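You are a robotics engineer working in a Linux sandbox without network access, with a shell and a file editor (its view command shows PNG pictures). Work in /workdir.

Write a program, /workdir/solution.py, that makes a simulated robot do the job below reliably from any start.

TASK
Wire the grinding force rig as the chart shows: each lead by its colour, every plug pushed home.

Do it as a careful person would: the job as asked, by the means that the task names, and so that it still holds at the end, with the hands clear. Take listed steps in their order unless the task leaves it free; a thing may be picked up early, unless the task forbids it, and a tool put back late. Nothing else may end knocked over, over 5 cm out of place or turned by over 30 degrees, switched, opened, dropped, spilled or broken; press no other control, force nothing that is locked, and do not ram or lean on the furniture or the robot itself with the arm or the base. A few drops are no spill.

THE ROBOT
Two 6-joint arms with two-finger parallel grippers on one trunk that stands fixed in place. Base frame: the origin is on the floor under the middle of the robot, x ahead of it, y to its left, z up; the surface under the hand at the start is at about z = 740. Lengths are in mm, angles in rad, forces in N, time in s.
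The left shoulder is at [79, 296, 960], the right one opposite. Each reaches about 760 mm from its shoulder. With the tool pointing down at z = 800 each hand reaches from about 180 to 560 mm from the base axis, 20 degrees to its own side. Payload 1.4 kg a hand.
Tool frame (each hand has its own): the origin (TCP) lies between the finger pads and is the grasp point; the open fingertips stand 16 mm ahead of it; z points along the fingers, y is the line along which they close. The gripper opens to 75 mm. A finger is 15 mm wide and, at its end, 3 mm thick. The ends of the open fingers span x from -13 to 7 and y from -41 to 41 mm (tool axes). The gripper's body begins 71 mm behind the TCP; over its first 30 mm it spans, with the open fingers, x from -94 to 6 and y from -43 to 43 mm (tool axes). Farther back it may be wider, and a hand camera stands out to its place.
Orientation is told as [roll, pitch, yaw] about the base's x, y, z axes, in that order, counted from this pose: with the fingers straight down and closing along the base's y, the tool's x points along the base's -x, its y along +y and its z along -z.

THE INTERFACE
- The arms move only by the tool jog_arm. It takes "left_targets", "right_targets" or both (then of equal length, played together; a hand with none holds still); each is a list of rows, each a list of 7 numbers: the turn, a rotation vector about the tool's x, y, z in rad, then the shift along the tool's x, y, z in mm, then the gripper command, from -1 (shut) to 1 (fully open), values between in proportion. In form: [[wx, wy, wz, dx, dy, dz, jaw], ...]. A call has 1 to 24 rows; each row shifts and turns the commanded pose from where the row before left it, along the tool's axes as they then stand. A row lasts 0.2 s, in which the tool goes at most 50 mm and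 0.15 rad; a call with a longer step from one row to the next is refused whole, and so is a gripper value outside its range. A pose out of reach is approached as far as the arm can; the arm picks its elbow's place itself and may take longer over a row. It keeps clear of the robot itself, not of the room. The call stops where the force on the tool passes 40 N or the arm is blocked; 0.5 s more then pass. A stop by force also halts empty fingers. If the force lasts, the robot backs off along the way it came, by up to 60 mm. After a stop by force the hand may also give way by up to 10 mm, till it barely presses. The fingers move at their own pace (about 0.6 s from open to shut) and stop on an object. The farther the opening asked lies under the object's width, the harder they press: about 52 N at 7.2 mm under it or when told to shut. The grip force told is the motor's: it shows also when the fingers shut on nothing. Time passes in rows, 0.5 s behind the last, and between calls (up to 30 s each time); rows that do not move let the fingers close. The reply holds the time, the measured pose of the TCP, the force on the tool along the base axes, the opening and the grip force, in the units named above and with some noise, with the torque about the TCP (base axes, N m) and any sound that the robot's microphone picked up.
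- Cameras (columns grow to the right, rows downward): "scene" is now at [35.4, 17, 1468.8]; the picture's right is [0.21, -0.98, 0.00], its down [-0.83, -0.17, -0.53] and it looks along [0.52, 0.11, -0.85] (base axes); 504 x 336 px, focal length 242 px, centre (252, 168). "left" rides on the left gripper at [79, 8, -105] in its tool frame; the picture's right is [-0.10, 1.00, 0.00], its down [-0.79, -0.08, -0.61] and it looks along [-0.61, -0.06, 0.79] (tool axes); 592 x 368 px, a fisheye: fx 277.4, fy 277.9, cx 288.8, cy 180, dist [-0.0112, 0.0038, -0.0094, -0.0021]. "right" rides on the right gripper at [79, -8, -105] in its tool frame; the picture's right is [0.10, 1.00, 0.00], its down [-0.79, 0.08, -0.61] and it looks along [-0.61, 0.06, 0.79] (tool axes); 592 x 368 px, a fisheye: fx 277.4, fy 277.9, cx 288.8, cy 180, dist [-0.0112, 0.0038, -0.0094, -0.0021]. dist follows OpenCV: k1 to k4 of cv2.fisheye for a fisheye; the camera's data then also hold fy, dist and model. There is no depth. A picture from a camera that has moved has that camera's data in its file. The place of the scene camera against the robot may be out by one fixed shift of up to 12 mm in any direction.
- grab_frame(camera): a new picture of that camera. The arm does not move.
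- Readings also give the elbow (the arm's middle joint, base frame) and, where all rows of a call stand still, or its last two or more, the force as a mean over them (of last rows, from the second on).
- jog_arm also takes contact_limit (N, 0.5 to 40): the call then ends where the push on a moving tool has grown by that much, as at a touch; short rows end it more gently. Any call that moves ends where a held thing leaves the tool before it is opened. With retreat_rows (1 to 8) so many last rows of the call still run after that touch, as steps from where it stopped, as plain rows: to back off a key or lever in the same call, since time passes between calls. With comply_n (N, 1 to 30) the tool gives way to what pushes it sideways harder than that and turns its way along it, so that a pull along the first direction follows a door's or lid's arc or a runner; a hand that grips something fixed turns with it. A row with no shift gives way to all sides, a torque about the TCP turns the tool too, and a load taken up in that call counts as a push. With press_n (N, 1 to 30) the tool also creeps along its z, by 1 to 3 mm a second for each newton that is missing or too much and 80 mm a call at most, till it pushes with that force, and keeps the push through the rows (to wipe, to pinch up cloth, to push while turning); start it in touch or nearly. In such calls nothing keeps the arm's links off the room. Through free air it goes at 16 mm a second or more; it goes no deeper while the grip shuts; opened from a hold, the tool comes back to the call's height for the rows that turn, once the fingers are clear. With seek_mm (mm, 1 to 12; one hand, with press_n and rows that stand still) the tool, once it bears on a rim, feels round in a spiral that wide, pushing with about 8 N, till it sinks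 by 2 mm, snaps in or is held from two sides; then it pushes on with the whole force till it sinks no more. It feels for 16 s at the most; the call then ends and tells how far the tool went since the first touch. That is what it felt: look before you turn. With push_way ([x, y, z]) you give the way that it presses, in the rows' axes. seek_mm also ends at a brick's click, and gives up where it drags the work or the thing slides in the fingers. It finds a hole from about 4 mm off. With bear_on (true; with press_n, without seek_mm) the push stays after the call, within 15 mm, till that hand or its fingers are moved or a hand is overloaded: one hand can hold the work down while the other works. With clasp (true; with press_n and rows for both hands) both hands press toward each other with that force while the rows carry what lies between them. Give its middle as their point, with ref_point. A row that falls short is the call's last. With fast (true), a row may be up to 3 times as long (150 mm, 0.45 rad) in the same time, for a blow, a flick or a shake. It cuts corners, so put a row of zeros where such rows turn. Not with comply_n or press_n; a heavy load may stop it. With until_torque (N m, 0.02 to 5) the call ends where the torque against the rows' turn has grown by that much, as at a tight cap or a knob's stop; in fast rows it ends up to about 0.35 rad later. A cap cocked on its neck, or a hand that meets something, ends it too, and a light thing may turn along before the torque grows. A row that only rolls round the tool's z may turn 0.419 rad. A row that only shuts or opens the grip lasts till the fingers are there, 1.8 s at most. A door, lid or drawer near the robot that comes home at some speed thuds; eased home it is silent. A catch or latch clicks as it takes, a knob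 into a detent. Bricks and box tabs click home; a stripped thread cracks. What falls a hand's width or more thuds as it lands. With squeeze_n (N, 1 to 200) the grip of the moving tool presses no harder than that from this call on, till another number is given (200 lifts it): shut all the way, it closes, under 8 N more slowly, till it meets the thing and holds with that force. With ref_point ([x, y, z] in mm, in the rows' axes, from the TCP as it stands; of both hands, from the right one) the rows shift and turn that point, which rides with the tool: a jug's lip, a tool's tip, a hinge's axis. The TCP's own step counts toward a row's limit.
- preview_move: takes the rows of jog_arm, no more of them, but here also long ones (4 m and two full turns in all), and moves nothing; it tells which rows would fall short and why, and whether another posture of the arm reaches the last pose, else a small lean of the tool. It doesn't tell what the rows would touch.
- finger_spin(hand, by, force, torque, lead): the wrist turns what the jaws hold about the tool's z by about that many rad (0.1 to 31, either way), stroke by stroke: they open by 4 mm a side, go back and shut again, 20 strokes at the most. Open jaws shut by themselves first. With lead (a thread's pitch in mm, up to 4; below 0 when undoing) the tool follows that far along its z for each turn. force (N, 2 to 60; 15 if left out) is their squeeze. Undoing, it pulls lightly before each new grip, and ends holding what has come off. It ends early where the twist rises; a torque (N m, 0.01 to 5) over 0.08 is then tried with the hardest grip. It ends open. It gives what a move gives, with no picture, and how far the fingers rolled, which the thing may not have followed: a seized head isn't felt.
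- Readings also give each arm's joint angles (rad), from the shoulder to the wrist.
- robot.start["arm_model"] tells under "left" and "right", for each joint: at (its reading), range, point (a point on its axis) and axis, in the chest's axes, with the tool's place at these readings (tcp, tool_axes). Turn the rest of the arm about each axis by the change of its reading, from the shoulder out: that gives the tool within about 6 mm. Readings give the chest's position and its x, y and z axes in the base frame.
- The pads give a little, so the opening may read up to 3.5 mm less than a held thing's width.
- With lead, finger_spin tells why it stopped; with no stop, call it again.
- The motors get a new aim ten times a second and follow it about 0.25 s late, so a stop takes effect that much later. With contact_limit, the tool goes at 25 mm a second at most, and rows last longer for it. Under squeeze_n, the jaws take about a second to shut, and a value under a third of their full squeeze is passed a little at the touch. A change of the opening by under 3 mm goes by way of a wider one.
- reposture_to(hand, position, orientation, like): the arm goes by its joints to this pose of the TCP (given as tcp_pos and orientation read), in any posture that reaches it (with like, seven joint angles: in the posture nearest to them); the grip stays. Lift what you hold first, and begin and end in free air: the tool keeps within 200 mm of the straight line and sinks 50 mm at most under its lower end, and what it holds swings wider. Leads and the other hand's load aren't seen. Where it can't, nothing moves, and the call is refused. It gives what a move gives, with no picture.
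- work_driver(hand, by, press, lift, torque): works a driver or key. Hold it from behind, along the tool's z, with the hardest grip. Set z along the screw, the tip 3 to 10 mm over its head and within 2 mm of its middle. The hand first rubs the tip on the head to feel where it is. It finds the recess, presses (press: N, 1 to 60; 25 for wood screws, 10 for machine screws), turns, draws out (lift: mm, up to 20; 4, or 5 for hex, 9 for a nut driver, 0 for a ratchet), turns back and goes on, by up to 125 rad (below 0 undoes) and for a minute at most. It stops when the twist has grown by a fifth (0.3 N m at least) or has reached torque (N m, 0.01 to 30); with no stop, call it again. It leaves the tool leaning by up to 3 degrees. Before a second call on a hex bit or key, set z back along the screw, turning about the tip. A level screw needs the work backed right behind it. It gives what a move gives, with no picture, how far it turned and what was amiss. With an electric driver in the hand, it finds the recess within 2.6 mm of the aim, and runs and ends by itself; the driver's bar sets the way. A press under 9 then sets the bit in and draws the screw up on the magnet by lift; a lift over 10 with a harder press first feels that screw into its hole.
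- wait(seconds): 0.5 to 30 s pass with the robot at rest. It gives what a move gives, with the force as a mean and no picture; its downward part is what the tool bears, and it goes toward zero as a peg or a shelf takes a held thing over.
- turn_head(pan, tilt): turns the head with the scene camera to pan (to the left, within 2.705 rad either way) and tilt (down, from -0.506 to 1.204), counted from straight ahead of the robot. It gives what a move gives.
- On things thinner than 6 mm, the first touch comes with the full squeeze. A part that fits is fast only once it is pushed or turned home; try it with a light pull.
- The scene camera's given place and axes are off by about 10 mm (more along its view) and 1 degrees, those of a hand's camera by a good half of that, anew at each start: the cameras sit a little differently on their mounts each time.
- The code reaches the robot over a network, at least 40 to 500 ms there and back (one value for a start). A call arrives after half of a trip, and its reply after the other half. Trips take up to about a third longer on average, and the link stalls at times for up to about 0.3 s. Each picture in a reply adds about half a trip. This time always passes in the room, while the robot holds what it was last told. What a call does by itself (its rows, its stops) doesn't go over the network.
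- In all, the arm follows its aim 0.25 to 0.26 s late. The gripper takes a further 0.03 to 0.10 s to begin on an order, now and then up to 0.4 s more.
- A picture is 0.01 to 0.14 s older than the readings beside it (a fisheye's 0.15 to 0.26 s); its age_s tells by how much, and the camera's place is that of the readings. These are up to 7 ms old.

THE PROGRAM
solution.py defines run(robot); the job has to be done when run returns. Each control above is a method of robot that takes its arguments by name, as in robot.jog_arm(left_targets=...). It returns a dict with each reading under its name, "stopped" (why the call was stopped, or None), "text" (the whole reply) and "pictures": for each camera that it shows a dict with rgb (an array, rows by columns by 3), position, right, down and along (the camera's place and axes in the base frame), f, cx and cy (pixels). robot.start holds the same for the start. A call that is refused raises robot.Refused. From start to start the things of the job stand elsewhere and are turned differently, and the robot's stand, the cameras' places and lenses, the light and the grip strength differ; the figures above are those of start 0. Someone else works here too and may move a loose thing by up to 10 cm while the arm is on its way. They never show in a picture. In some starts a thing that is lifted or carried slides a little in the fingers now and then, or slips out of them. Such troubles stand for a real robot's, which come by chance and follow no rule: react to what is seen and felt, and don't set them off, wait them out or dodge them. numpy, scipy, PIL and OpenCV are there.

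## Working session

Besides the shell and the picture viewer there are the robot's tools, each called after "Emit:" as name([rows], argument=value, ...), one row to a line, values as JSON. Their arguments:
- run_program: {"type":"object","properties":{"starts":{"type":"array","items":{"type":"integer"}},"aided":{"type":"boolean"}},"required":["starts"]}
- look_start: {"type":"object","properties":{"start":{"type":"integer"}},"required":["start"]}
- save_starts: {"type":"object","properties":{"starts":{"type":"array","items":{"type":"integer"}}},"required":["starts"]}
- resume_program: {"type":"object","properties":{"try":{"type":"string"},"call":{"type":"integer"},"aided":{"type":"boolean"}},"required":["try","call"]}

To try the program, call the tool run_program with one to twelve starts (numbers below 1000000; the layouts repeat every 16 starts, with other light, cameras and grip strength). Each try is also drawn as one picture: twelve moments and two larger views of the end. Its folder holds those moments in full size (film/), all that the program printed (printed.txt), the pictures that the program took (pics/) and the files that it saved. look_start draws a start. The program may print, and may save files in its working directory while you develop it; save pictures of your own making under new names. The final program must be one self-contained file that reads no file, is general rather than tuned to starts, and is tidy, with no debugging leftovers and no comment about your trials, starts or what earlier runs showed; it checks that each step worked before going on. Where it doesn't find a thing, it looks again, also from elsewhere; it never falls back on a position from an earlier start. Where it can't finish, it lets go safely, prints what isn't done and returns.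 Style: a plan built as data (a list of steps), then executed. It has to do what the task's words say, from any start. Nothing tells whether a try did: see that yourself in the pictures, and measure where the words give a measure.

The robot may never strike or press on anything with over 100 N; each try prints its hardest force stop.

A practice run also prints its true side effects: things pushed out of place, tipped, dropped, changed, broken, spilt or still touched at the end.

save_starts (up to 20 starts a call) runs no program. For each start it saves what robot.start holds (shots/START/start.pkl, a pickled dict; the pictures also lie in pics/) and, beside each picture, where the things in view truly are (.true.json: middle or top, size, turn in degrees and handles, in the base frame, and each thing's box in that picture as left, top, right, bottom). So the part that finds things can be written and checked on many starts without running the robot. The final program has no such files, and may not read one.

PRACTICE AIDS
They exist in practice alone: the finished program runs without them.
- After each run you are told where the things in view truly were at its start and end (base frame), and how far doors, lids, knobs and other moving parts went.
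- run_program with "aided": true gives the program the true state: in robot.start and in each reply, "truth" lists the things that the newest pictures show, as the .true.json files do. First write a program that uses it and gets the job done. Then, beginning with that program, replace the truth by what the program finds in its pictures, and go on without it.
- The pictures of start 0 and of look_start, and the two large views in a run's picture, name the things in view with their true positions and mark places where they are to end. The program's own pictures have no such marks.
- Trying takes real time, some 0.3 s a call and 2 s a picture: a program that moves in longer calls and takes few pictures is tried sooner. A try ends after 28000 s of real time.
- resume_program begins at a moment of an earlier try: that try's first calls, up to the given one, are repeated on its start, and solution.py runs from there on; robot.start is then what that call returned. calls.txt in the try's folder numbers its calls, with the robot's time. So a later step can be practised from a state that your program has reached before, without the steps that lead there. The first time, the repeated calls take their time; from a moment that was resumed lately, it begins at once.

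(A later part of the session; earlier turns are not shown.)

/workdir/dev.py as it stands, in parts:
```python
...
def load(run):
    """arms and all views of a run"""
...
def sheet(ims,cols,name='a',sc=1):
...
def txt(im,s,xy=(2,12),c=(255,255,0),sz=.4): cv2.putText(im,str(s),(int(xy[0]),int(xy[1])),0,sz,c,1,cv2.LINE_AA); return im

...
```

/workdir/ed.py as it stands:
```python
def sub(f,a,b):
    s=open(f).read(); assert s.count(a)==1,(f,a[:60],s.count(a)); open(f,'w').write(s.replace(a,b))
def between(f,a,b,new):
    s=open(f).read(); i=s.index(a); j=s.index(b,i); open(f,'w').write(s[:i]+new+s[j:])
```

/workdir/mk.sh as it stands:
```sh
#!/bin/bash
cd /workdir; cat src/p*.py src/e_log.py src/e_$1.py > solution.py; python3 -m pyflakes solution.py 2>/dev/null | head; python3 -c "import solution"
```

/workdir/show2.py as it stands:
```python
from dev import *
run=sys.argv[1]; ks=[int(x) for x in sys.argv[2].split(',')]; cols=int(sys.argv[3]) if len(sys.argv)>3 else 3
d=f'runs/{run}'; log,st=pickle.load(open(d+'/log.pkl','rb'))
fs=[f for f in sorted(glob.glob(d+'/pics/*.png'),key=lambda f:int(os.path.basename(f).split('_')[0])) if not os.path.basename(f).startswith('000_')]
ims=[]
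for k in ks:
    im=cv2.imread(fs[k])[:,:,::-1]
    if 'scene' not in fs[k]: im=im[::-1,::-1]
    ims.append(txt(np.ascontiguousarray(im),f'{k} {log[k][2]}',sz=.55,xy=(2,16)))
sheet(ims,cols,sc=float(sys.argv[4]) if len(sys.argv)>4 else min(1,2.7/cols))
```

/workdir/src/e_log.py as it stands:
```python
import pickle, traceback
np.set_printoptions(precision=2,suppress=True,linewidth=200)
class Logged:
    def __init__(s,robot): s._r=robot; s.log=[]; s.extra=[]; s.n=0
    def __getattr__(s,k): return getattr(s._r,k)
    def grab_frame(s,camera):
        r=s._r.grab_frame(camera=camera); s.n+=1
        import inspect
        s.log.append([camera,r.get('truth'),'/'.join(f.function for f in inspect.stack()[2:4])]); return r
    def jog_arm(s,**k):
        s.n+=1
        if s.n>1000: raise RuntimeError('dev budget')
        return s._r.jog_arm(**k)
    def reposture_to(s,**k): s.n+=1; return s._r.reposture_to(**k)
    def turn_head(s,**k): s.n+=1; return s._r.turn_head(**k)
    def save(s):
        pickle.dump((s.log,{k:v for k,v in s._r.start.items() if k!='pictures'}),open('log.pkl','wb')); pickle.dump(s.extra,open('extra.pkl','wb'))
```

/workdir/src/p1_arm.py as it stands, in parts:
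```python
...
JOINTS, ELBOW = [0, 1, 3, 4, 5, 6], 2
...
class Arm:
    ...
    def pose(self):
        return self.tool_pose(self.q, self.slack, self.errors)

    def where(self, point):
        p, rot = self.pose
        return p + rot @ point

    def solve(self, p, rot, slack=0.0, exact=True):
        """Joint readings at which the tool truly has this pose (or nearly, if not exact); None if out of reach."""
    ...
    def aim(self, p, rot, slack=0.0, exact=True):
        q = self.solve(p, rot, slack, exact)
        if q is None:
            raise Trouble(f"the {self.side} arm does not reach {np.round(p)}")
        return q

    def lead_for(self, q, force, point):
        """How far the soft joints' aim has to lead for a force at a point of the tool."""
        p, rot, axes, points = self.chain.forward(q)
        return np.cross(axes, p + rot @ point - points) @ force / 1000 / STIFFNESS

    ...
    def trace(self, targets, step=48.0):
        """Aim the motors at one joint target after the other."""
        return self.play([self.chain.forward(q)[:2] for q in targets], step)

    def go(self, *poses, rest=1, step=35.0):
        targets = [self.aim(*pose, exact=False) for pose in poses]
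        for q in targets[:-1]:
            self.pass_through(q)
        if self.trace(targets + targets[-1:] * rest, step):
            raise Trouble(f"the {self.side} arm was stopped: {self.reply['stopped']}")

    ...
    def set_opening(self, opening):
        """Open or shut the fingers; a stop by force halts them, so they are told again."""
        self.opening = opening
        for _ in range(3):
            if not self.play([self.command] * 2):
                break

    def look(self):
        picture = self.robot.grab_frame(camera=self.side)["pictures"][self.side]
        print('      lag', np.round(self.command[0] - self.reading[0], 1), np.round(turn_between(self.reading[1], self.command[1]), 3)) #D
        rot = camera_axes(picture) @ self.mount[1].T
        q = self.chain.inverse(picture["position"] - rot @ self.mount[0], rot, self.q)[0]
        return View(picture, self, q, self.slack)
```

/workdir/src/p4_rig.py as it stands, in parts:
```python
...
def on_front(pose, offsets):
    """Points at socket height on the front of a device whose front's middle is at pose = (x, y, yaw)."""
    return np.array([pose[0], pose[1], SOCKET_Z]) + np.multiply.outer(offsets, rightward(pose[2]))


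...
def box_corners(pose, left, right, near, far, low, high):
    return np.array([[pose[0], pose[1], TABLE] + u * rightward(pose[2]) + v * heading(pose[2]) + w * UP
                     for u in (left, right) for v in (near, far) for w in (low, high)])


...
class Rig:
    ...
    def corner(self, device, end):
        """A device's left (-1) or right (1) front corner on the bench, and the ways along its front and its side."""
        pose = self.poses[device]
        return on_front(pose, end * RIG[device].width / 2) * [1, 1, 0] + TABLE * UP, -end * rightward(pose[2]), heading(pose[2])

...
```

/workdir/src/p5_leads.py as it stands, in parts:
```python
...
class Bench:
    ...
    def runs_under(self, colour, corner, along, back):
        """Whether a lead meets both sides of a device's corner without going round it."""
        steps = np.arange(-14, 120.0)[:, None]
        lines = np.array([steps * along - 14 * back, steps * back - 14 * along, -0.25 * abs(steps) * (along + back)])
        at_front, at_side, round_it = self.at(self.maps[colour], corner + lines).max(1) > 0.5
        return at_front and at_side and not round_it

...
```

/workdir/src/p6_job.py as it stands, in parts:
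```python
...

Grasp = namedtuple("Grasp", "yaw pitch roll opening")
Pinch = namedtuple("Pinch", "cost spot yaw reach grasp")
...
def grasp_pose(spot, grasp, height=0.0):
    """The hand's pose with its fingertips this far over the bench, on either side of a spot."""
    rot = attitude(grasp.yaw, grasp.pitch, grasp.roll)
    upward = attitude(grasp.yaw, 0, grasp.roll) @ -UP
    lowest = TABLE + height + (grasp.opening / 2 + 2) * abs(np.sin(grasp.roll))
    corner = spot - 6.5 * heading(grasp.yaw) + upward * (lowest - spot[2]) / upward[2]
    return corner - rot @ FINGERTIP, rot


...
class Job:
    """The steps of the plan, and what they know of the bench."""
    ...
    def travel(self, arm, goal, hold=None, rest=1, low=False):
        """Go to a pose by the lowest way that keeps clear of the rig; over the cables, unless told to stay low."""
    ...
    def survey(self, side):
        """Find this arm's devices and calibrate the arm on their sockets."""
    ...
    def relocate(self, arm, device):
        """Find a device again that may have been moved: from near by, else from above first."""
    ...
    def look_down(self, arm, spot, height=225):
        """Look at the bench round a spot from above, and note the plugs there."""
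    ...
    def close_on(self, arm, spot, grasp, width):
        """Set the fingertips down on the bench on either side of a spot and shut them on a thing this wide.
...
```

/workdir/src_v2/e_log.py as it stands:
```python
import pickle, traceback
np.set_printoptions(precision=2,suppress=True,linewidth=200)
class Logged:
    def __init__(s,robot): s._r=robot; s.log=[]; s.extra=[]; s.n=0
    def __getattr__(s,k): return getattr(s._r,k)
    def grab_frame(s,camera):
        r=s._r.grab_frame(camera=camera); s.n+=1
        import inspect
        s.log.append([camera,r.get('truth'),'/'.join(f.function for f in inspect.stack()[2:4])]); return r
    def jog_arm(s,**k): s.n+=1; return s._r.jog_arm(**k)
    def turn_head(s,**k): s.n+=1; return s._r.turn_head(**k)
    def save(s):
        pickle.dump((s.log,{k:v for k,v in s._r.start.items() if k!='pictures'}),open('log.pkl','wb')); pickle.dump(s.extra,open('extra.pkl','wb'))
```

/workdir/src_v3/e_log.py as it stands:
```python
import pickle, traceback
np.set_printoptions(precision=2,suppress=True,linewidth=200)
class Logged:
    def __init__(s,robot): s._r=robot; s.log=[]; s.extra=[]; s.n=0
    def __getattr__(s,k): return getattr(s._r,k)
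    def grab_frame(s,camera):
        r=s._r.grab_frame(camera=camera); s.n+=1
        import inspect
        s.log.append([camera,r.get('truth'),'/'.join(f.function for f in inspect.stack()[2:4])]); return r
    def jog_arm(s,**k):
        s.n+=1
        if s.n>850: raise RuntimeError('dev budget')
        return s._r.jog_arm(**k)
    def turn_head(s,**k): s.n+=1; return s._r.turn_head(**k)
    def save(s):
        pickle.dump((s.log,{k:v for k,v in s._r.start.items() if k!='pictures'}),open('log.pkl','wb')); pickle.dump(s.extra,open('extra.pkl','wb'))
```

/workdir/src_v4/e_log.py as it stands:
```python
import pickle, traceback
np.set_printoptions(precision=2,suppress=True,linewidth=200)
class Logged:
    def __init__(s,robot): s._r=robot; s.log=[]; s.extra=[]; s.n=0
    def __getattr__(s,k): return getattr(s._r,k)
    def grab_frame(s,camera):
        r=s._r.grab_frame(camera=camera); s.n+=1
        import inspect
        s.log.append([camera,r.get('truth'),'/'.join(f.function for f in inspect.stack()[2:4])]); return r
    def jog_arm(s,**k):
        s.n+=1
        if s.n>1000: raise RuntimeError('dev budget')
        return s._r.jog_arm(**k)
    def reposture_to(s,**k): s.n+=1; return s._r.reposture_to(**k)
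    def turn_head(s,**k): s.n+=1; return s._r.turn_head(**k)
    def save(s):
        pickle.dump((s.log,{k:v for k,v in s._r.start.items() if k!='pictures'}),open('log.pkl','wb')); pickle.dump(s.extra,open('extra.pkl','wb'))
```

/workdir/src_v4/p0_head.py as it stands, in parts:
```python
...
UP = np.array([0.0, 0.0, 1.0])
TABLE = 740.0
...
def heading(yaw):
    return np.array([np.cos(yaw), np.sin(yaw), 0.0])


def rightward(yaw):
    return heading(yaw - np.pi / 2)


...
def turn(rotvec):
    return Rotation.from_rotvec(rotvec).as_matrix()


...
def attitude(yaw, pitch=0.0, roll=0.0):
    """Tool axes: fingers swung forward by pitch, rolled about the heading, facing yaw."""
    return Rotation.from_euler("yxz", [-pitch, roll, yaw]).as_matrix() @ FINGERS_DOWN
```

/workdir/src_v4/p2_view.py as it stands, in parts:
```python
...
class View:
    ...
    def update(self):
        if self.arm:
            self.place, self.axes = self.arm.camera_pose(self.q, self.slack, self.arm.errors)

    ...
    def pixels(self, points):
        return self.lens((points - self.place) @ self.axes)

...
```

```bash
cd /workdir && cat > t_wp.py <<'E'
from dev import *
run='052_start4'; arms,V=load(run)
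ex=pickle.load(open(f'runs/{run}/extra.pkl','rb')); e=[x for x in ex if x[0]=='left'][0]; arms['left'].errors=e[1]; pose=e[2]['force plate']
B=eval(sys.argv[1])
ims=[]
for k in (0,2,3,4,8,9):
    v=V[k]; v.update()
    c=v.pixels(np.array([pose[0],pose[1],815])+55*heading(pose[2])); S=4
    M=np.array([[-S,0,S*c[0]+360],[0,-S,S*c[1]+230]])
    im=cv2.warpAffine(np.clip(v.rgb*1.6,0,255).astype(np.uint8),M,(720,460),flags=cv2.INTER_CUBIC)
    for b,col in zip(B,[(255,0,0),(0,255,0),(255,255,0),(0,255,255)]):
        P=box_corners(pose,*b); px=v.pixels(P)@M[:,:2].T+M[:,2]
        for p in px: cv2.circle(im,tuple(np.round(p).astype(int)),3,col,1,cv2.LINE_AA)
    ims.append(txt(im,k))
sheet(ims,2)
E
python3 t_wp.py "[(-85,85,0,110,0,70),(-78,78,7,103,70,80),(-60,60,45,65,80,94)]"
```

```text
(no output)
```

View /workdir/v/a.png

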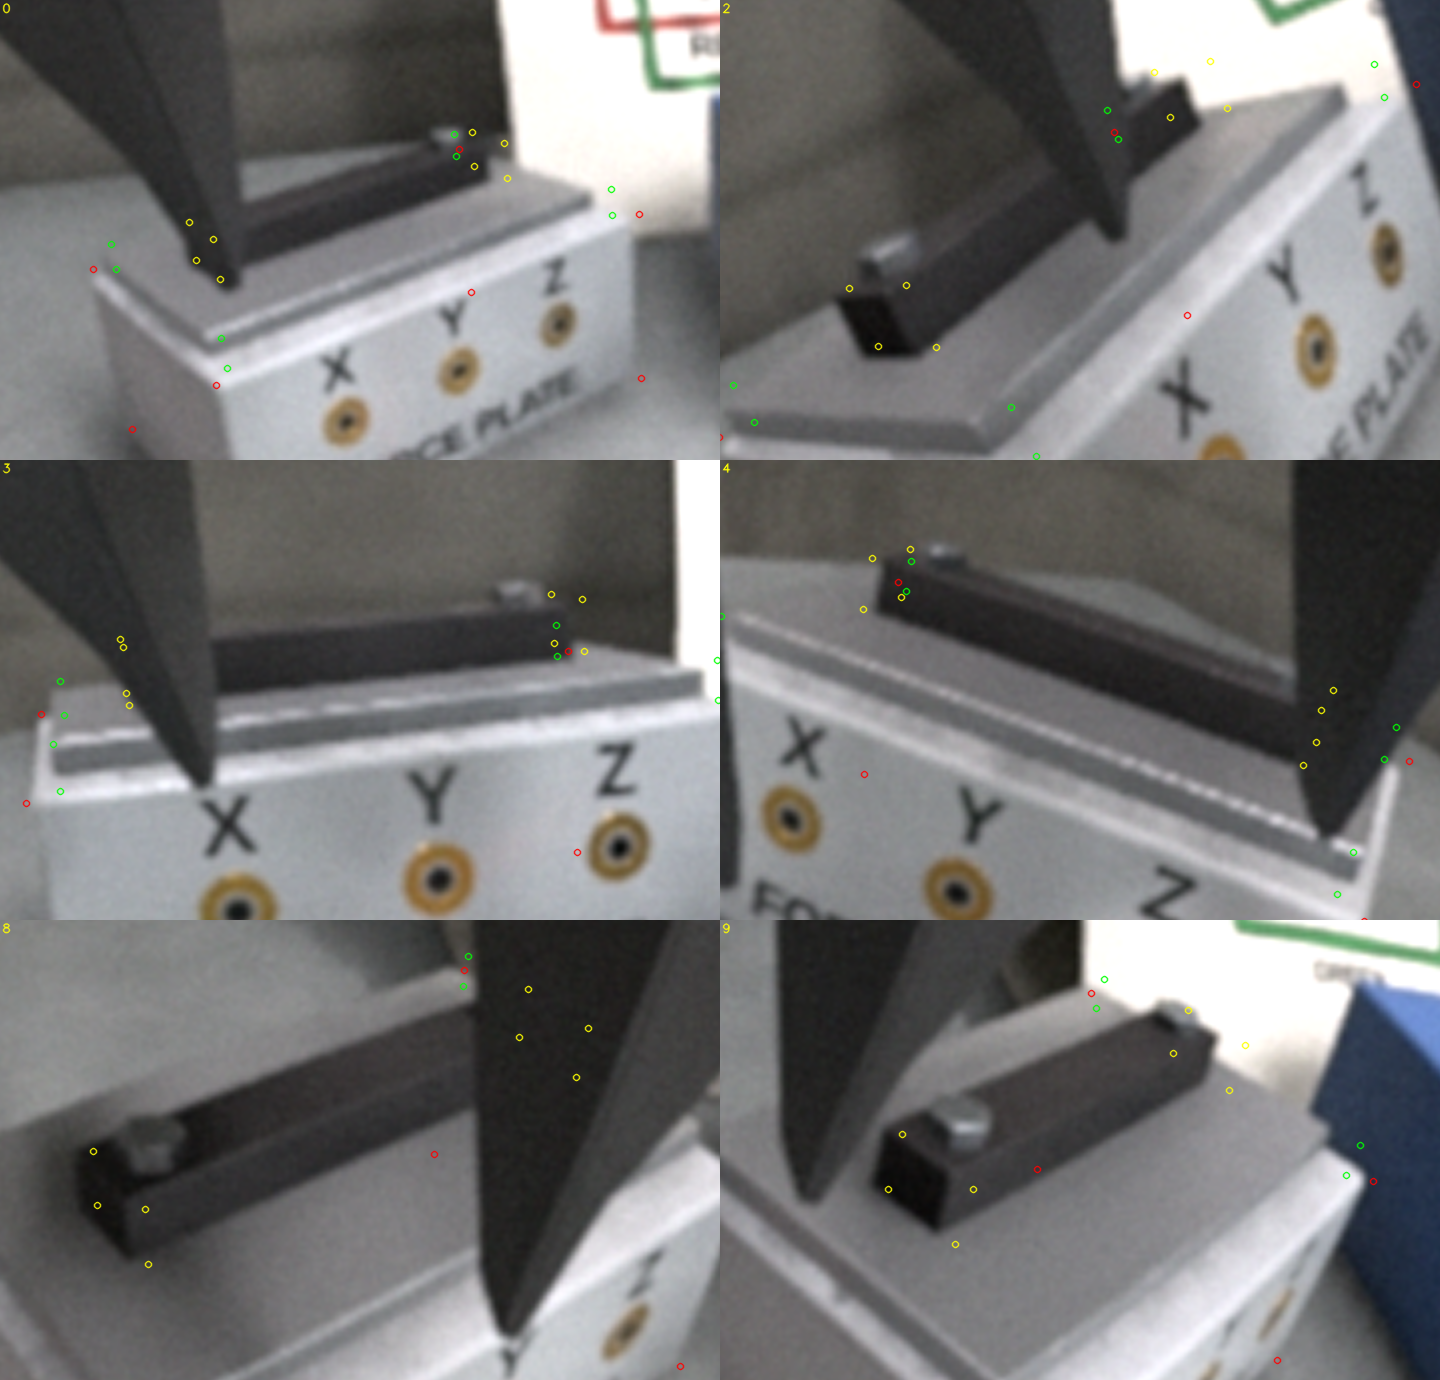

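```bash
cd /workdir && cat > t_wp2.py <<'E'
from dev import *
run='052_start4'; arms,V=load(run)
ex=pickle.load(open(f'runs/{run}/extra.pkl','rb')); e=[x for x in ex if x[0]=='left'][0]; a=arms['left']; a.errors=e[1]; pose=e[2]['force plate']
for off in (-45,-35):
  for sw in (0,0.15,0.27):
    piv=on_front(pose,85)+55*heading(pose[2]); spot=on_front(pose,off)+55*heading(pose[2])+42*UP
    spot=piv+turn(-sw*UP)@(spot-piv)+10*UP
    for about in (-np.pi/2,np.pi/2):
      for pitch in (-0.4,0,0.35,0.65,0.9):
        o=[]
        for roll in np.arange(0,0.75,0.05):
            rot=attitude(pose[2]-sw+about,pitch,roll*np.sign(about))
            q=a.solve(spot-rot@np.array([0,0,16.]),rot)
            if q is not None: o.append((round(roll,2),q.round(2))); break
        print(off,sw,round(about,2),pitch,spot,o)
E
python3 t_wp2.py | head -32
```

```text
-45 0 -1.57 -0.4 [581.48 423.43 832.  ] []
-45 0 -1.57 0 [581.48 423.43 832.  ] []
-45 0 -1.57 0.35 [581.48 423.43 832.  ] []
-45 0 -1.57 0.65 [581.48 423.43 832.  ] [(np.float64(0.0), array([-0.39,  1.  ,  0.91,  1.02,  0.92, -1.3 ]))]
-45 0 -1.57 0.9 [581.48 423.43 832.  ] [(np.float64(0.0), array([-0.47,  0.99,  1.02,  0.92,  0.66, -1.36]))]
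-45 0 1.57 -0.4 [581.48 423.43 832.  ] [(np.float64(0.0), array([-0.46,  1.02,  0.94,  1.06,  1.16,  1.73]))]
-45 0 1.57 0 [581.48 423.43 832.  ] []
-45 0 1.57 0.35 [581.48 423.43 832.  ] []
-45 0 1.57 0.65 [581.48 423.43 832.  ] []
-45 0 1.57 0.9 [581.48 423.43 832.  ] []
-45 0.15 -1.57 -0.4 [598.55 432.82 832.  ] []
-45 0.15 -1.57 0 [598.55 432.82 832.  ] []
-45 0.15 -1.57 0.35 [598.55 432.82 832.  ] []
-45 0.15 -1.57 0.65 [598.55 432.82 832.  ] []
-45 0.15 -1.57 0.9 [598.55 432.82 832.  ] []
-45 0.15 1.57 -0.4 [598.55 432.82 832.  ] []
-45 0.15 1.57 0 [598.55 432.82 832.  ] []
-45 0.15 1.57 0.35 [598.55 432.82 832.  ] []
-45 0.15 1.57 0.65 [598.55 432.82 832.  ] []
-45 0.15 1.57 0.9 [598.55 432.82 832.  ] []
-45 0.27 -1.57 -0.4 [613.1  438.43 832.  ] []
-45 0.27 -1.57 0 [613.1  438.43 832.  ] []
-45 0.27 -1.57 0.35 [613.1  438.43 832.  ] []
-45 0.27 -1.57 0.65 [613.1  438.43 832.  ] []
-45 0.27 -1.57 0.9 [613.1  438.43 832.  ] []
-45 0.27 1.57 -0.4 [613.1  438.43 832.  ] []
-45 0.27 1.57 0 [613.1  438.43 832.  ] []
-45 0.27 1.57 0.35 [613.1  438.43 832.  ] []
-45 0.27 1.57 0.65 [613.1  438.43 832.  ] []
-45 0.27 1.57 0.9 [613.1  438.43 832.  ] []
-35 0 -1.57 -0.4 [586.95 415.05 832.  ] []
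-35 0 -1.57 0 [586.95 415.05 832.  ] []
```

```bash
cd /workdir && sed -i 's/roll\*np.sign(about)/-roll*np.sign(about)/; s/for off in (-45,-35)/for off in (-45,)/' t_wp2.py && python3 t_wp2.py | head -32
```

```text
-45 0 -1.57 -0.4 [581.48 423.43 832.  ] [(np.float64(0.45), array([ 0.  ,  1.09,  0.88,  0.96,  2.13, -0.91]))]
-45 0 -1.57 0 [581.48 423.43 832.  ] [(np.float64(0.2), array([-0.14,  0.99,  0.9 ,  1.  ,  1.64, -1.11]))]
-45 0 -1.57 0.35 [581.48 423.43 832.  ] [(np.float64(0.05), array([-0.28,  1.01,  0.83,  1.08,  1.24, -1.22]))]
-45 0 -1.57 0.65 [581.48 423.43 832.  ] [(np.float64(0.0), array([-0.39,  1.  ,  0.91,  1.02,  0.92, -1.3 ]))]
-45 0 -1.57 0.9 [581.48 423.43 832.  ] [(np.float64(0.0), array([-0.47,  0.99,  1.02,  0.92,  0.66, -1.36]))]
-45 0 1.57 -0.4 [581.48 423.43 832.  ] [(np.float64(0.0), array([-0.46,  1.02,  0.94,  1.06,  1.16,  1.73]))]
-45 0 1.57 0 [581.48 423.43 832.  ] [(np.float64(0.05), array([-0.32,  1.02,  0.81,  1.18,  1.57,  1.86]))]
-45 0 1.57 0.35 [581.48 423.43 832.  ] []
-45 0 1.57 0.65 [581.48 423.43 832.  ] []
-45 0 1.57 0.9 [581.48 423.43 832.  ] []
-45 0.15 -1.57 -0.4 [598.55 432.82 832.  ] [(np.float64(0.4), array([-0.02,  1.08,  0.88,  0.9 ,  2.08, -1.1 ]))]
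-45 0.15 -1.57 0 [598.55 432.82 832.  ] [(np.float64(0.25), array([-0.16,  0.98,  0.93,  0.92,  1.62, -1.27]))]
-45 0.15 -1.57 0.35 [598.55 432.82 832.  ] [(np.float64(0.15), array([-0.29,  1.01,  0.83,  1.03,  1.23, -1.39]))]
-45 0.15 -1.57 0.65 [598.55 432.82 832.  ] [(np.float64(0.15), array([-0.39,  1.01,  0.89,  0.99,  0.91, -1.49]))]
-45 0.15 -1.57 0.9 [598.55 432.82 832.  ] [(np.float64(0.15), array([-0.47,  1.09,  0.82,  1.06,  0.65, -1.61]))]
-45 0.15 1.57 -0.4 [598.55 432.82 832.  ] [(np.float64(0.15), array([-0.46,  1.07,  0.86,  1.01,  1.15,  1.57]))]
-45 0.15 1.57 0 [598.55 432.82 832.  ] [(np.float64(0.15), array([-0.33,  1.02,  0.82,  1.07,  1.57,  1.7 ]))]
-45 0.15 1.57 0.35 [598.55 432.82 832.  ] [(np.float64(0.25), array([-0.2 ,  0.97,  0.93,  1.01,  1.95,  1.85]))]
-45 0.15 1.57 0.65 [598.55 432.82 832.  ] []
-45 0.15 1.57 0.9 [598.55 432.82 832.  ] []
-45 0.27 -1.57 -0.4 [613.1  438.43 832.  ] [(np.float64(0.35), array([-0.04,  1.11,  0.81,  0.92,  2.03, -1.25]))]
-45 0.27 -1.57 0 [613.1  438.43 832.  ] [(np.float64(0.25), array([-0.17,  1.03,  0.83,  0.96,  1.59, -1.4 ]))]
-45 0.27 -1.57 0.35 [613.1  438.43 832.  ] [(np.float64(0.25), array([-0.3 ,  0.99,  0.9 ,  0.93,  1.21, -1.52]))]
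-45 0.27 -1.57 0.65 [613.1  438.43 832.  ] [(np.float64(0.25), array([-0.4 ,  1.07,  0.8 ,  1.03,  0.88, -1.65]))]
-45 0.27 -1.57 0.9 [613.1  438.43 832.  ] [(np.float64(0.35), array([-0.48,  1.09,  0.85,  0.99,  0.61, -1.81]))]
-45 0.27 1.57 -0.4 [613.1  438.43 832.  ] [(np.float64(0.3), array([-0.47,  1.08,  0.87,  0.89,  1.11,  1.43]))]
-45 0.27 1.57 0 [613.1  438.43 832.  ] [(np.float64(0.25), array([-0.34,  1.  ,  0.89,  0.93,  1.55,  1.57]))]
-45 0.27 1.57 0.35 [613.1  438.43 832.  ] [(np.float64(0.25), array([-0.21,  1.02,  0.84,  1.  ,  1.93,  1.7 ]))]
-45 0.27 1.57 0.65 [613.1  438.43 832.  ] [(np.float64(0.35), array([-0.11,  1.01,  0.92,  0.94,  2.26,  1.86]))]
-45 0.27 1.57 0.9 [613.1  438.43 832.  ] []
```

```bash
cd /workdir && python3 - <<'E'
from ed import *
sub('src/p6_job.py','Grasp = namedtuple("Grasp", "yaw pitch roll opening")','Grasp = namedtuple("Grasp", "yaw pitch roll opening floor", defaults=[TABLE])')
sub('src/p6_job.py','lowest = TABLE + height +','lowest = grasp.floor + height +')
E
cat > src/e_lift.py <<'E'
def _exp(robot):
    job=Job(robot); job.survey('left'); arm=job.arms['left']; rig=job.rig; dev='force plate'; end=-1
    first=rig.poses[dev].copy(); c0=rig.corner(dev,end)
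    job.look_down(arm,c0[0]+6*UP)
    pose=rig.poses[dev]
    spot,pivot=on_front(pose,np.array([42*end,-85*end]))+55*heading(pose[2])+47*UP
    grasp=Grasp(pose[2]+end*np.pi/2,0.2,-end*0.25,40,TABLE+81)
    arm.opening=grasp.opening
    job.travel(arm,grasp_pose(spot,grasp,45)); arm.look()
    job.close_on(arm,spot,grasp,20); print('width',arm.width); arm.look()
    p0,rot0=arm.pose; tip=rot0.T@(spot-p0); force=np.zeros(3)
    path=[(0,10)]*6+[(a,10) for a in np.linspace(0.03,0.27,9)]+[(0.27,10)]*2
    for angle,h in path:
        R=turn(end*angle*UP); goal=pivot+R@(spot-pivot)+h*UP; rot=R@rot0
        q=arm.aim(goal-rot@tip,rot,arm.slack,exact=False)
        stop=arm.trace([q+arm.lead_for(q,force,tip)]*3)
        err=goal-arm.where(tip)
        arm.look()
        print('  ',round(angle,2),'force',force,'err',err,arm.force,arm.width,stop,len(robot.log)-1,[(t['centre'],t['yaw'],t['tilt']) for t in robot.log[-1][1] if t['name']=='force plate'])
        force=force+0.35*err
        if stop or np.linalg.norm(force)>28: break
    q=arm.aim(goal-10*UP-rot@tip,rot,arm.slack,exact=False)
    arm.trace([q+arm.lead_for(q,f*force,tip) for f in np.linspace(1,0,10)]+[q])
    print('down',goal-10*UP-arm.where(tip),arm.force)
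    arm.set_opening(44)
    p,rot=arm.pose
    arm.go((p+45*rot@-UP,rot),step=15)
    job.relocate(arm,dev)
    c=rig.corner(dev,-1)[0]-c0[0]
    print(job.look_down(arm,rig.corner(dev,-1)[0]+6*UP).runs_under('red',*rig.corner(dev,-1)))
    print('DONE','pose',rig.poses[dev]-first,'corner',c@c0[1],c@c0[2],'pic',len(robot.log)-1)
def run(robot):
    robot=Logged(robot); import sys; robot.out=sys.stdout;  sys.stdout=open('trace.txt','w',buffering=1)
    try: _exp(robot)
    except Exception: traceback.print_exc()
    robot.save(); sys.stdout=robot.out
E
./mk.sh lift
```

```text
(no output)
```

Emit:
run_program(starts=[4], aided=true)

```text
start 4: the program ran to its end; ended at 73 s after 64 calls; force stops 0; side effects: none; picture: runs/054_start4/film.png
truly, at the start (base frame, mm): red lead middle [523.0, 335.0, 742.0]; red plug middle [565.0, 536.0, 746.0], turned -11.0 degrees; red plug middle [481.0, 135.0, 746.0], turned -12.0 degrees; green lead middle [419.0, 265.0, 742.0]; green plug middle [420.0, 469.0, 746.0], turned 0.0 degrees; green plug middle [418.0, 60.0, 746.0], turned 0.0 degrees; blue lead middle [354.0, 337.0, 742.0]; blue plug middle [392.0, 538.0, 746.0], turned -11.0 degrees; blue plug middle [315.0, 136.0, 746.0], turned -11.0 degrees; white lead middle [350.0, -122.0, 742.0]; white plug middle [343.0, 22.0, 746.0], turned 3.0 degrees; white plug middle [358.0, -267.0, 746.0], turned 3.0 degrees; yellow lead middle [385.0, -54.0, 742.0]; yellow plug middle [375.0, 90.0, 746.0], turned 4.0 degrees; yellow plug middle [394.0, -199.0, 746.0], turned 4.0 degrees; logger middle [576.0, -83.0, 782.0], turned -87.0 degrees
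truly, at the end (base frame, mm): red lead middle [523.0, 336.0, 742.0]; red plug middle [565.0, 536.0, 746.0], turned -12.0 degrees; red plug middle [481.0, 135.0, 746.0], turned -12.0 degrees; green lead middle [419.0, 265.0, 742.0]; green plug middle [420.0, 469.0, 746.0], turned 0.0 degrees; green plug middle [418.0, 60.0, 746.0], turned 0.0 degrees; blue lead middle [354.0, 337.0, 742.0]; blue plug middle [392.0, 538.0, 746.0], turned -11.0 degrees; blue plug middle [315.0, 136.0, 746.0], turned -11.0 degrees; white lead middle [350.0, -122.0, 742.0]; white plug middle [343.0, 22.0, 746.0], turned 3.0 degrees; white plug middle [358.0, -267.0, 746.0], turned 3.0 degrees; yellow lead middle [385.0, -54.0, 742.0]; yellow plug middle [375.0, 90.0, 746.0], turned 4.0 degrees; yellow plug middle [394.0, -199.0, 746.0], turned 4.0 degrees; force plate middle [607.0, 389.0, 790.0], turned -56.0 degrees
```

```bash
cd /workdir && grep -v "   lag" runs/054_start4/trace.txt | cut -c1-260; python3 show2.py 054_start4 9,10,14,18 2 1.2
```

```text
left 8 14 [0.23 0.29 0.3  0.33] {'force plate': array([559.76, 356.  ,   0.58]), 'amplifier': array([526.12, 122.14,  -0.01])}
   down 0 0 -2.0 -4.5 [-1.9 -0.3  2.1] [ 0.96 -1.38 -7.37] 0.0
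   down 0 0 -2.1 -4.5 [3.4 1.9 2.1] [-13.84  -4.56 -10.01] 0.0
width 23.0
   0 force [0. 0. 0.] err [-0.74  0.01  8.04] [ 3.8  0.9 -2.1] 23.0 None 11 [([607.0, 388.0, 790.0], -56.0, 1)]
   0 force [-0.26  0.    2.82] err [-0.87  0.49  7.32] [ 0.   0.2 -7.5] 22.7 None 12 [([607.0, 388.0, 790.0], -56.0, 1)]
   0 force [-0.56  0.17  5.38] err [-0.84 -0.52  6.39] [ 0.9  0.8 -8.8] 22.7 None 13 [([607.0, 388.0, 790.0], -56.0, 1)]
   0 force [-0.86 -0.01  7.61] err [-0.98 -0.36  5.86] [ 1.5 -0.2 -9.3] 22.7 None 14 [([607.0, 388.0, 790.0], -56.0, 1)]
   0 force [-1.2  -0.14  9.67] err [-1.29 -0.84  5.07] [  0.8   0.3 -10.1] 22.7 None 15 [([607.0, 388.0, 790.0], -56.0, 1)]
   0 force [-1.65 -0.43 11.44] err [-2.    0.22  4.23] [  2.1   1.1 -10. ] 22.7 None 16 [([607.0, 388.0, 790.0], -56.0, 1)]
   0.03 force [-2.35 -0.35 12.93] err [ 2.48  0.43 -0.28] [ -0.3  -0.9 -10.4] 21.2 None 17 [([607.0, 388.0, 790.0], -56.0, 1)]
   0.06 force [-1.48 -0.2  12.83] err [ 5.53  2.27 -0.67] [ -6.3  -1.7 -13.3] 21.2 None 18 [([607.0, 388.0, 791.0], -56.0, 1)]
      ! 52 stopped in row 3 (left hand): the held thing left the tool; the commanded pose is now the measured one
   0.09 force [ 0.45  0.59 12.59] err [-27.91  -1.79 -41.29] [1.4 0.1 0.4] 0.0 stopped in row 3 (left hand): the held thing left the tool; the commanded pose is now the measured one 19 [([607.0, 389.0, 790.0], -56.0, 1)]
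down [25.95  0.96  3.77] [-4.  -0.8  3.3]
   relocate force plate
   moved [0.63 2.21 0.01]
True
DONE pose [0.63 2.21 0.01] corner -1.5039070544314252 1.2456324524481375 pic 23
```

View /workdir/v/a.png

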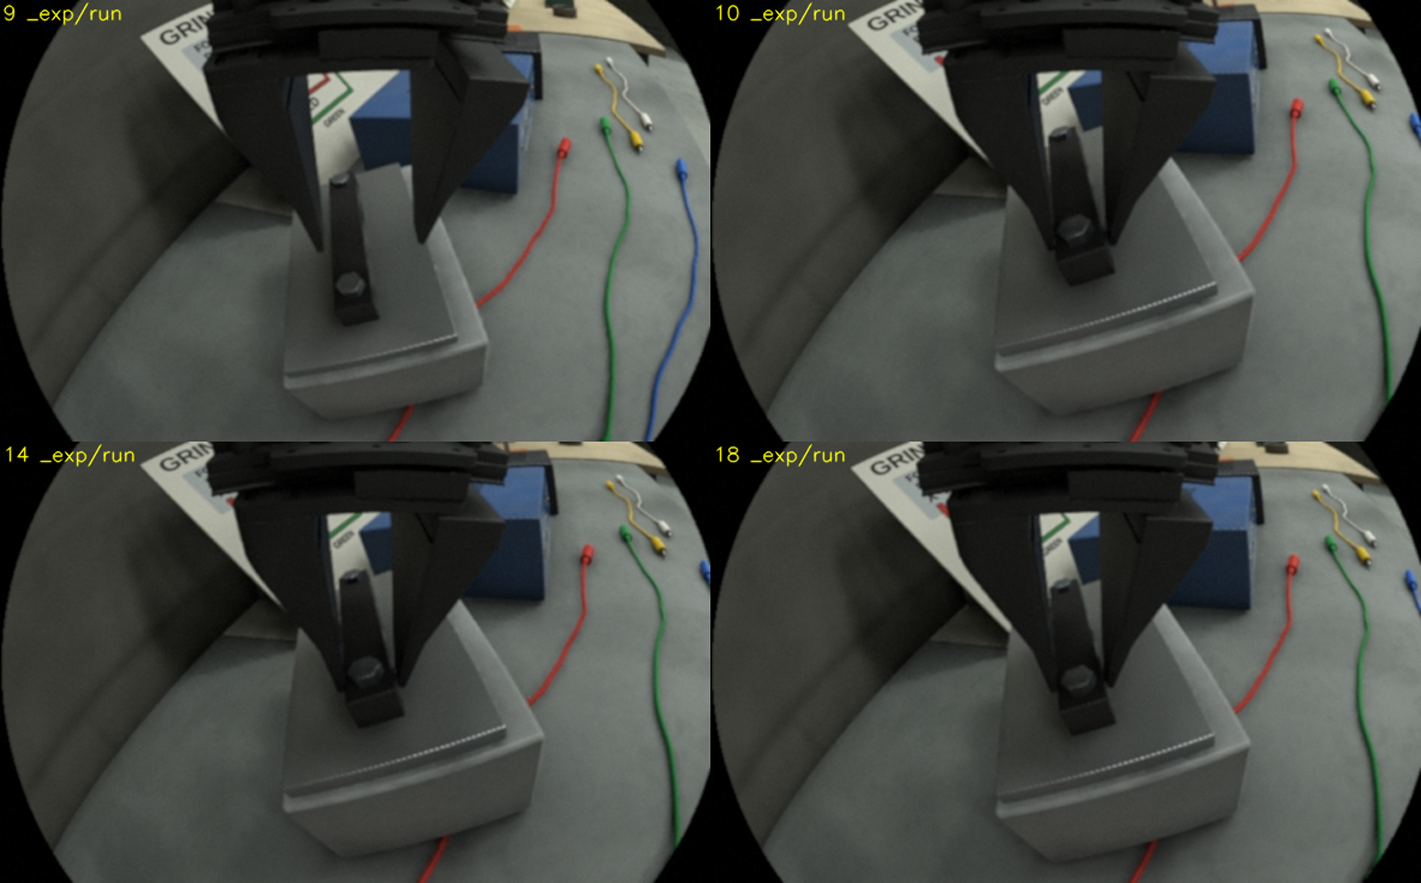

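```bash
cd /workdir && cat > t_wp2.py <<'E'
from dev import *
run='052_start4'; arms,V=load(run)
ex=pickle.load(open(f'runs/{run}/extra.pkl','rb')); e=[x for x in ex if x[0]=='left'][0]; a=arms['left']; a.errors=e[1]; pose=e[2]['force plate']
print(pickle.load(open(f'runs/{run}/log.pkl','rb'))[1]['arm_model']['left']['range'])
a.chain.limits[ELBOW,0]=0.2
for off in (-50,):
  for sw in (0,0.12,0.25):
    piv=on_front(pose,85)+25*heading(pose[2]); spot=on_front(pose,off)+55*heading(pose[2])+42*UP
    spot=piv+turn(-sw*UP)@(spot-piv)+10*UP
    for about,pitch in ((-1.57,0.2),(-1.57,0.45),(-1.57,0.65),(-1.57,0.9),(1.57,-0.4),(1.57,-0.2),(1.57,0)):
        o=[]
        for roll in (0,0.05,0.1,0.15):
            rot=attitude(pose[2]-sw+about,pitch,-roll*np.sign(about))
            q=a.solve(spot-rot@np.array([0,0,16.]),rot)
            o.append(None if q is None else round(float(q[2]),2))
        print(off,sw,round(about,2),pitch,spot,o)
E
python3 t_wp2.py
```

```text
[[-2.58309, 3.01942], [-1.53589, 2.05949], [0.0, 0.0], [0.03491, 3.05433], [-1.53589, 1.53589], [0.03491, 3.10669], [-2.05949, 2.05949]]
-50 0 -1.57 0.2 [578.75 427.62 832.  ] [0.26, 0.67, 0.85, 0.99]
-50 0 -1.57 0.45 [578.75 427.62 832.  ] [0.76, 0.92, 1.05, 1.17]
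-50 0 -1.57 0.65 [578.75 427.62 832.  ] [0.91, 1.04, 1.15, 1.25]
-50 0 -1.57 0.9 [578.75 427.62 832.  ] [1.02, 1.13, 1.22, 1.31]
-50 0 1.57 -0.4 [578.75 427.62 832.  ] [0.94, 1.06, 1.16, 1.25]
-50 0 1.57 -0.2 [578.75 427.62 832.  ] [0.83, 0.97, 1.09, 1.2]
-50 0 1.57 0 [578.75 427.62 832.  ] [0.64, 0.83, 0.98, 1.1]
-50 0.12 -1.57 0.2 [594.6  432.51 832.  ] [None, None, 0.59, 0.81]
-50 0.12 -1.57 0.45 [594.6  432.51 832.  ] [None, 0.53, 0.77, 0.93]
-50 0.12 -1.57 0.65 [594.6  432.51 832.  ] [None, 0.63, 0.83, 0.97]
-50 0.12 -1.57 0.9 [594.6  432.51 832.  ] [None, 0.63, 0.81, 0.94]
-50 0.12 1.57 -0.4 [594.6  432.51 832.  ] [None, 0.64, 0.81, 0.95]
-50 0.12 1.57 -0.2 [594.6  432.51 832.  ] [None, 0.58, 0.79, 0.94]
-50 0.12 1.57 0 [594.6  432.51 832.  ] [None, 0.4, 0.71, 0.89]
-50 0.25 -1.57 0.2 [612.29 435.63 832.  ] [None, None, None, 0.46]
-50 0.25 -1.57 0.45 [612.29 435.63 832.  ] [None, None, None, 0.5]
-50 0.25 -1.57 0.65 [612.29 435.63 832.  ] [None, None, None, 0.34]
-50 0.25 -1.57 0.9 [612.29 435.63 832.  ] [None, None, None, None]
-50 0.25 1.57 -0.4 [612.29 435.63 832.  ] [None, None, None, None]
-50 0.25 1.57 -0.2 [612.29 435.63 832.  ] [None, None, None, 0.45]
-50 0.25 1.57 0 [612.29 435.63 832.  ] [None, None, None, 0.5]
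```

```bash
cd /workdir && cat > src/e_lift.py <<'E'
def _exp(robot):
    job=Job(robot); job.survey('left'); arm=job.arms['left']; rig=job.rig; dev='force plate'; end=-1
    first=rig.poses[dev].copy(); c0=rig.corner(dev,end)
    job.look_down(arm,c0[0]+6*UP)
    for hop in range(3):
        pose=rig.poses[dev]; A=0.12
        spot,pivot=on_front(pose,np.array([42*end,-85*end]))+55*heading(pose[2])+47*UP
        def swung(angle,h): return pivot+turn(end*angle*UP)@(spot-pivot)+h*UP
        arm.chain.limits[ELBOW,0]=0.45
        for roll,pitch in product(np.arange(0,0.3,0.025),(0.45,0.65)):
            grasp=Grasp(pose[2]+end*np.pi/2,pitch,-end*roll,36,TABLE+80)
            if arm.solve(*grasp_pose(swung(A,0),grasp._replace(yaw=grasp.yaw+end*A/2),10)) is not None: break
        print(grasp)
        arm.opening=grasp.opening
        job.travel(arm,grasp_pose(spot,grasp,45))
        job.close_on(arm,spot,grasp,20); print('width',arm.width); arm.look()
        p0,rot0=arm.pose; tip=rot0.T@(spot-p0); 
        def at(angle,h,force):
            rot=turn(end*angle/2*UP)@rot0
            q=arm.aim(swung(angle,h)-rot@tip,rot,arm.slack,exact=False)
            return q+arm.lead_for(q,force,tip)
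        def tell(*a):
            arm.look()
            d=arm.where(tip)-spot
            print('  ',*a,'back',round(d@heading(pose[2]),1),'right',round(d@rightward(pose[2]),1),'up',round(d[2],1),arm.force,arm.width,stop,len(robot.log)-1,[(t['centre'],t['yaw'],t['tilt']) for t in robot.log[-1][1] if t['name']=='force plate'])
        for f in np.arange(8,19,1.5):
            stop=arm.trace([at(0,8,f*UP)]*2); tell(f)
            if stop or (arm.where(tip)-spot)[2]>7: break
        for a,b in ((A/2,2),(A,4),(A,6),(A,8)):
            if stop: break
            stop=arm.trace([at(a,8,f*UP+b*heading(pose[2]))]*2); tell(a,b)
            if (arm.where(tip)-spot)@heading(pose[2])>127*A-2: break
        if not stop:
            arm.trace([at(A,8*k,k*f*UP+k*b*heading(pose[2])) for k in (0.8,0.6,0.4,0.2,0,0)]); tell('down')
        arm.set_opening(40)
        p,rot=arm.pose
        arm.go((p+40*UP-15*heading(pose[2]),rot),step=15)
        arm.chain.limits[ELBOW,0]=0.74
        job.relocate(arm,dev)
        c=rig.corner(dev,-1)[0]-c0[0]
        u=job.look_down(arm,rig.corner(dev,-1)[0]+6*UP).runs_under('red',*rig.corner(dev,-1))
        print('DONE',u,'pose',rig.poses[dev]-first,'corner',c@c0[1],c@c0[2],'pic',len(robot.log)-1)
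        if c@c0[2]>42: break
def run(robot):
    robot=Logged(robot); import sys; robot.out=sys.stdout;  sys.stdout=open('trace.txt','w',buffering=1)
    try: _exp(robot)
    except Exception: traceback.print_exc()
    robot.save(); sys.stdout=robot.out
E
./mk.sh lift
```

```text
(no output)
```

Emit:
run_program(starts=[4], aided=true)

```text
start 4: the program ran to its end; ended at 36 s after 24 calls; force stops 0; side effects: none; picture: runs/055_start4/film.png
truly, at the start (base frame, mm): red lead middle [523.0, 335.0, 742.0]; red plug middle [565.0, 536.0, 746.0], turned -11.0 degrees; red plug middle [481.0, 135.0, 746.0], turned -12.0 degrees; green lead middle [419.0, 265.0, 742.0]; green plug middle [420.0, 469.0, 746.0], turned 0.0 degrees; green plug middle [418.0, 60.0, 746.0], turned 0.0 degrees; blue lead middle [354.0, 337.0, 742.0]; blue plug middle [392.0, 538.0, 746.0], turned -11.0 degrees; blue plug middle [315.0, 136.0, 746.0], turned -11.0 degrees; white lead middle [350.0, -122.0, 742.0]; white plug middle [343.0, 22.0, 746.0], turned 3.0 degrees; white plug middle [358.0, -267.0, 746.0], turned 3.0 degrees; yellow lead middle [385.0, -54.0, 742.0]; yellow plug middle [375.0, 90.0, 746.0], turned 4.0 degrees; yellow plug middle [394.0, -199.0, 746.0], turned 4.0 degrees; logger middle [576.0, -83.0, 782.0], turned -87.0 degrees
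truly, at the end (base frame, mm): red lead middle [523.0, 335.0, 742.0]; red plug middle [565.0, 536.0, 746.0], turned -11.0 degrees; red plug middle [481.0, 135.0, 746.0], turned -12.0 degrees; green lead middle [419.0, 265.0, 742.0]; green plug middle [420.0, 469.0, 746.0], turned 0.0 degrees; green plug middle [418.0, 60.0, 746.0], turned 0.0 degrees; blue lead middle [354.0, 337.0, 742.0]; blue plug middle [392.0, 538.0, 746.0], turned -11.0 degrees; blue plug middle [315.0, 136.0, 746.0], turned -11.0 degrees; white lead middle [350.0, -122.0, 742.0]; white plug middle [343.0, 22.0, 746.0], turned 3.0 degrees; white plug middle [358.0, -267.0, 746.0], turned 3.0 degrees; yellow lead middle [385.0, -54.0, 742.0]; yellow plug middle [375.0, 90.0, 746.0], turned 4.0 degrees; yellow plug middle [394.0, -199.0, 746.0], turned 4.0 degrees; force plate middle [607.0, 388.0, 790.0], turned -56.0 degrees
Traceback (most recent call last):
  File "solution.py", line 1745, in run
    try: _exp(robot)
         ~~~~^^^^^^^
  File "solution.py", line 1715, in _exp
    job.close_on(arm,spot,grasp,20); print('width',arm.width); arm.look()
    ~~~~~~~~~~~~^^^^^^^^^^^^^^^^^^^
  File "solution.py", line 1317, in close_on
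    for opening, gaps in [(grasp.opening, (4, 1))] + [(width + 5, (1,))] * (grasp.roll != 0):
                                                     ~~~~~~~~~~~~~~~~~~~~^~~~~~~~~~~~~~~~~~~
TypeError: can't multiply sequence by non-int of type 'numpy.bool'
```

```bash
cd /workdir && grep -v "   lag" runs/055_start4/trace.txt | cut -c1-260
```

```text
left 8 14 [0.24 0.3  0.41 0.46] {'force plate': array([559.98, 355.76,   0.58]), 'amplifier': array([526.49, 121.97,  -0.01])}
Grasp(yaw=np.float64(-0.9890959220140965), pitch=0.65, roll=np.float64(0.0), opening=36, floor=820.0)
```

```bash
cd /workdir && python3 - <<'E'
from ed import *
sub('src/p6_job.py','[(width + 5, (1,))] * (grasp.roll != 0)','[(width + 5, (1,))] * bool(grasp.roll)')
E
./mk.sh lift
```

```text
(no output)
```

Emit:
run_program(starts=[4], aided=true)

```text
start 4: the program ran to its end; ended at 134 s after 136 calls; force stops 0; side effects: none; picture: runs/056_start4/film.png
truly, at the start (base frame, mm): red lead middle [523.0, 335.0, 742.0]; red plug middle [565.0, 536.0, 746.0], turned -11.0 degrees; red plug middle [481.0, 135.0, 746.0], turned -12.0 degrees; green lead middle [419.0, 265.0, 742.0]; green plug middle [420.0, 469.0, 746.0], turned 0.0 degrees; green plug middle [418.0, 60.0, 746.0], turned 0.0 degrees; blue lead middle [354.0, 337.0, 742.0]; blue plug middle [392.0, 538.0, 746.0], turned -11.0 degrees; blue plug middle [315.0, 136.0, 746.0], turned -11.0 degrees; white lead middle [350.0, -122.0, 742.0]; white plug middle [343.0, 22.0, 746.0], turned 3.0 degrees; white plug middle [358.0, -267.0, 746.0], turned 3.0 degrees; yellow lead middle [385.0, -54.0, 742.0]; yellow plug middle [375.0, 90.0, 746.0], turned 4.0 degrees; yellow plug middle [394.0, -199.0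, 746.0], turned 4.0 degrees; logger middle [576.0, -83.0, 782.0], turned -87.0 degrees
truly, at the end (base frame, mm): red lead middle [523.0, 335.0, 743.0]; red plug middle [565.0, 536.0, 746.0], turned -12.0 degrees; red plug middle [481.0, 135.0, 746.0], turned -12.0 degrees; green lead middle [419.0, 265.0, 742.0]; green plug middle [420.0, 469.0, 746.0], turned 0.0 degrees; green plug middle [418.0, 60.0, 746.0], turned 0.0 degrees; blue lead middle [354.0, 337.0, 742.0]; blue plug middle [392.0, 538.0, 746.0], turned -11.0 degrees; blue plug middle [315.0, 136.0, 746.0], turned -11.0 degrees; white lead middle [350.0, -122.0, 742.0]; white plug middle [343.0, 22.0, 746.0], turned 3.0 degrees; white plug middle [358.0, -267.0, 746.0], turned 3.0 degrees; yellow lead middle [385.0, -54.0, 742.0]; yellow plug middle [375.0, 90.0, 746.0], turned 4.0 degrees; yellow plug middle [394.0, -199.0, 746.0], turned 4.0 degrees; force plate middle [608.0, 392.0, 790.0], turned -58.0 degrees
```

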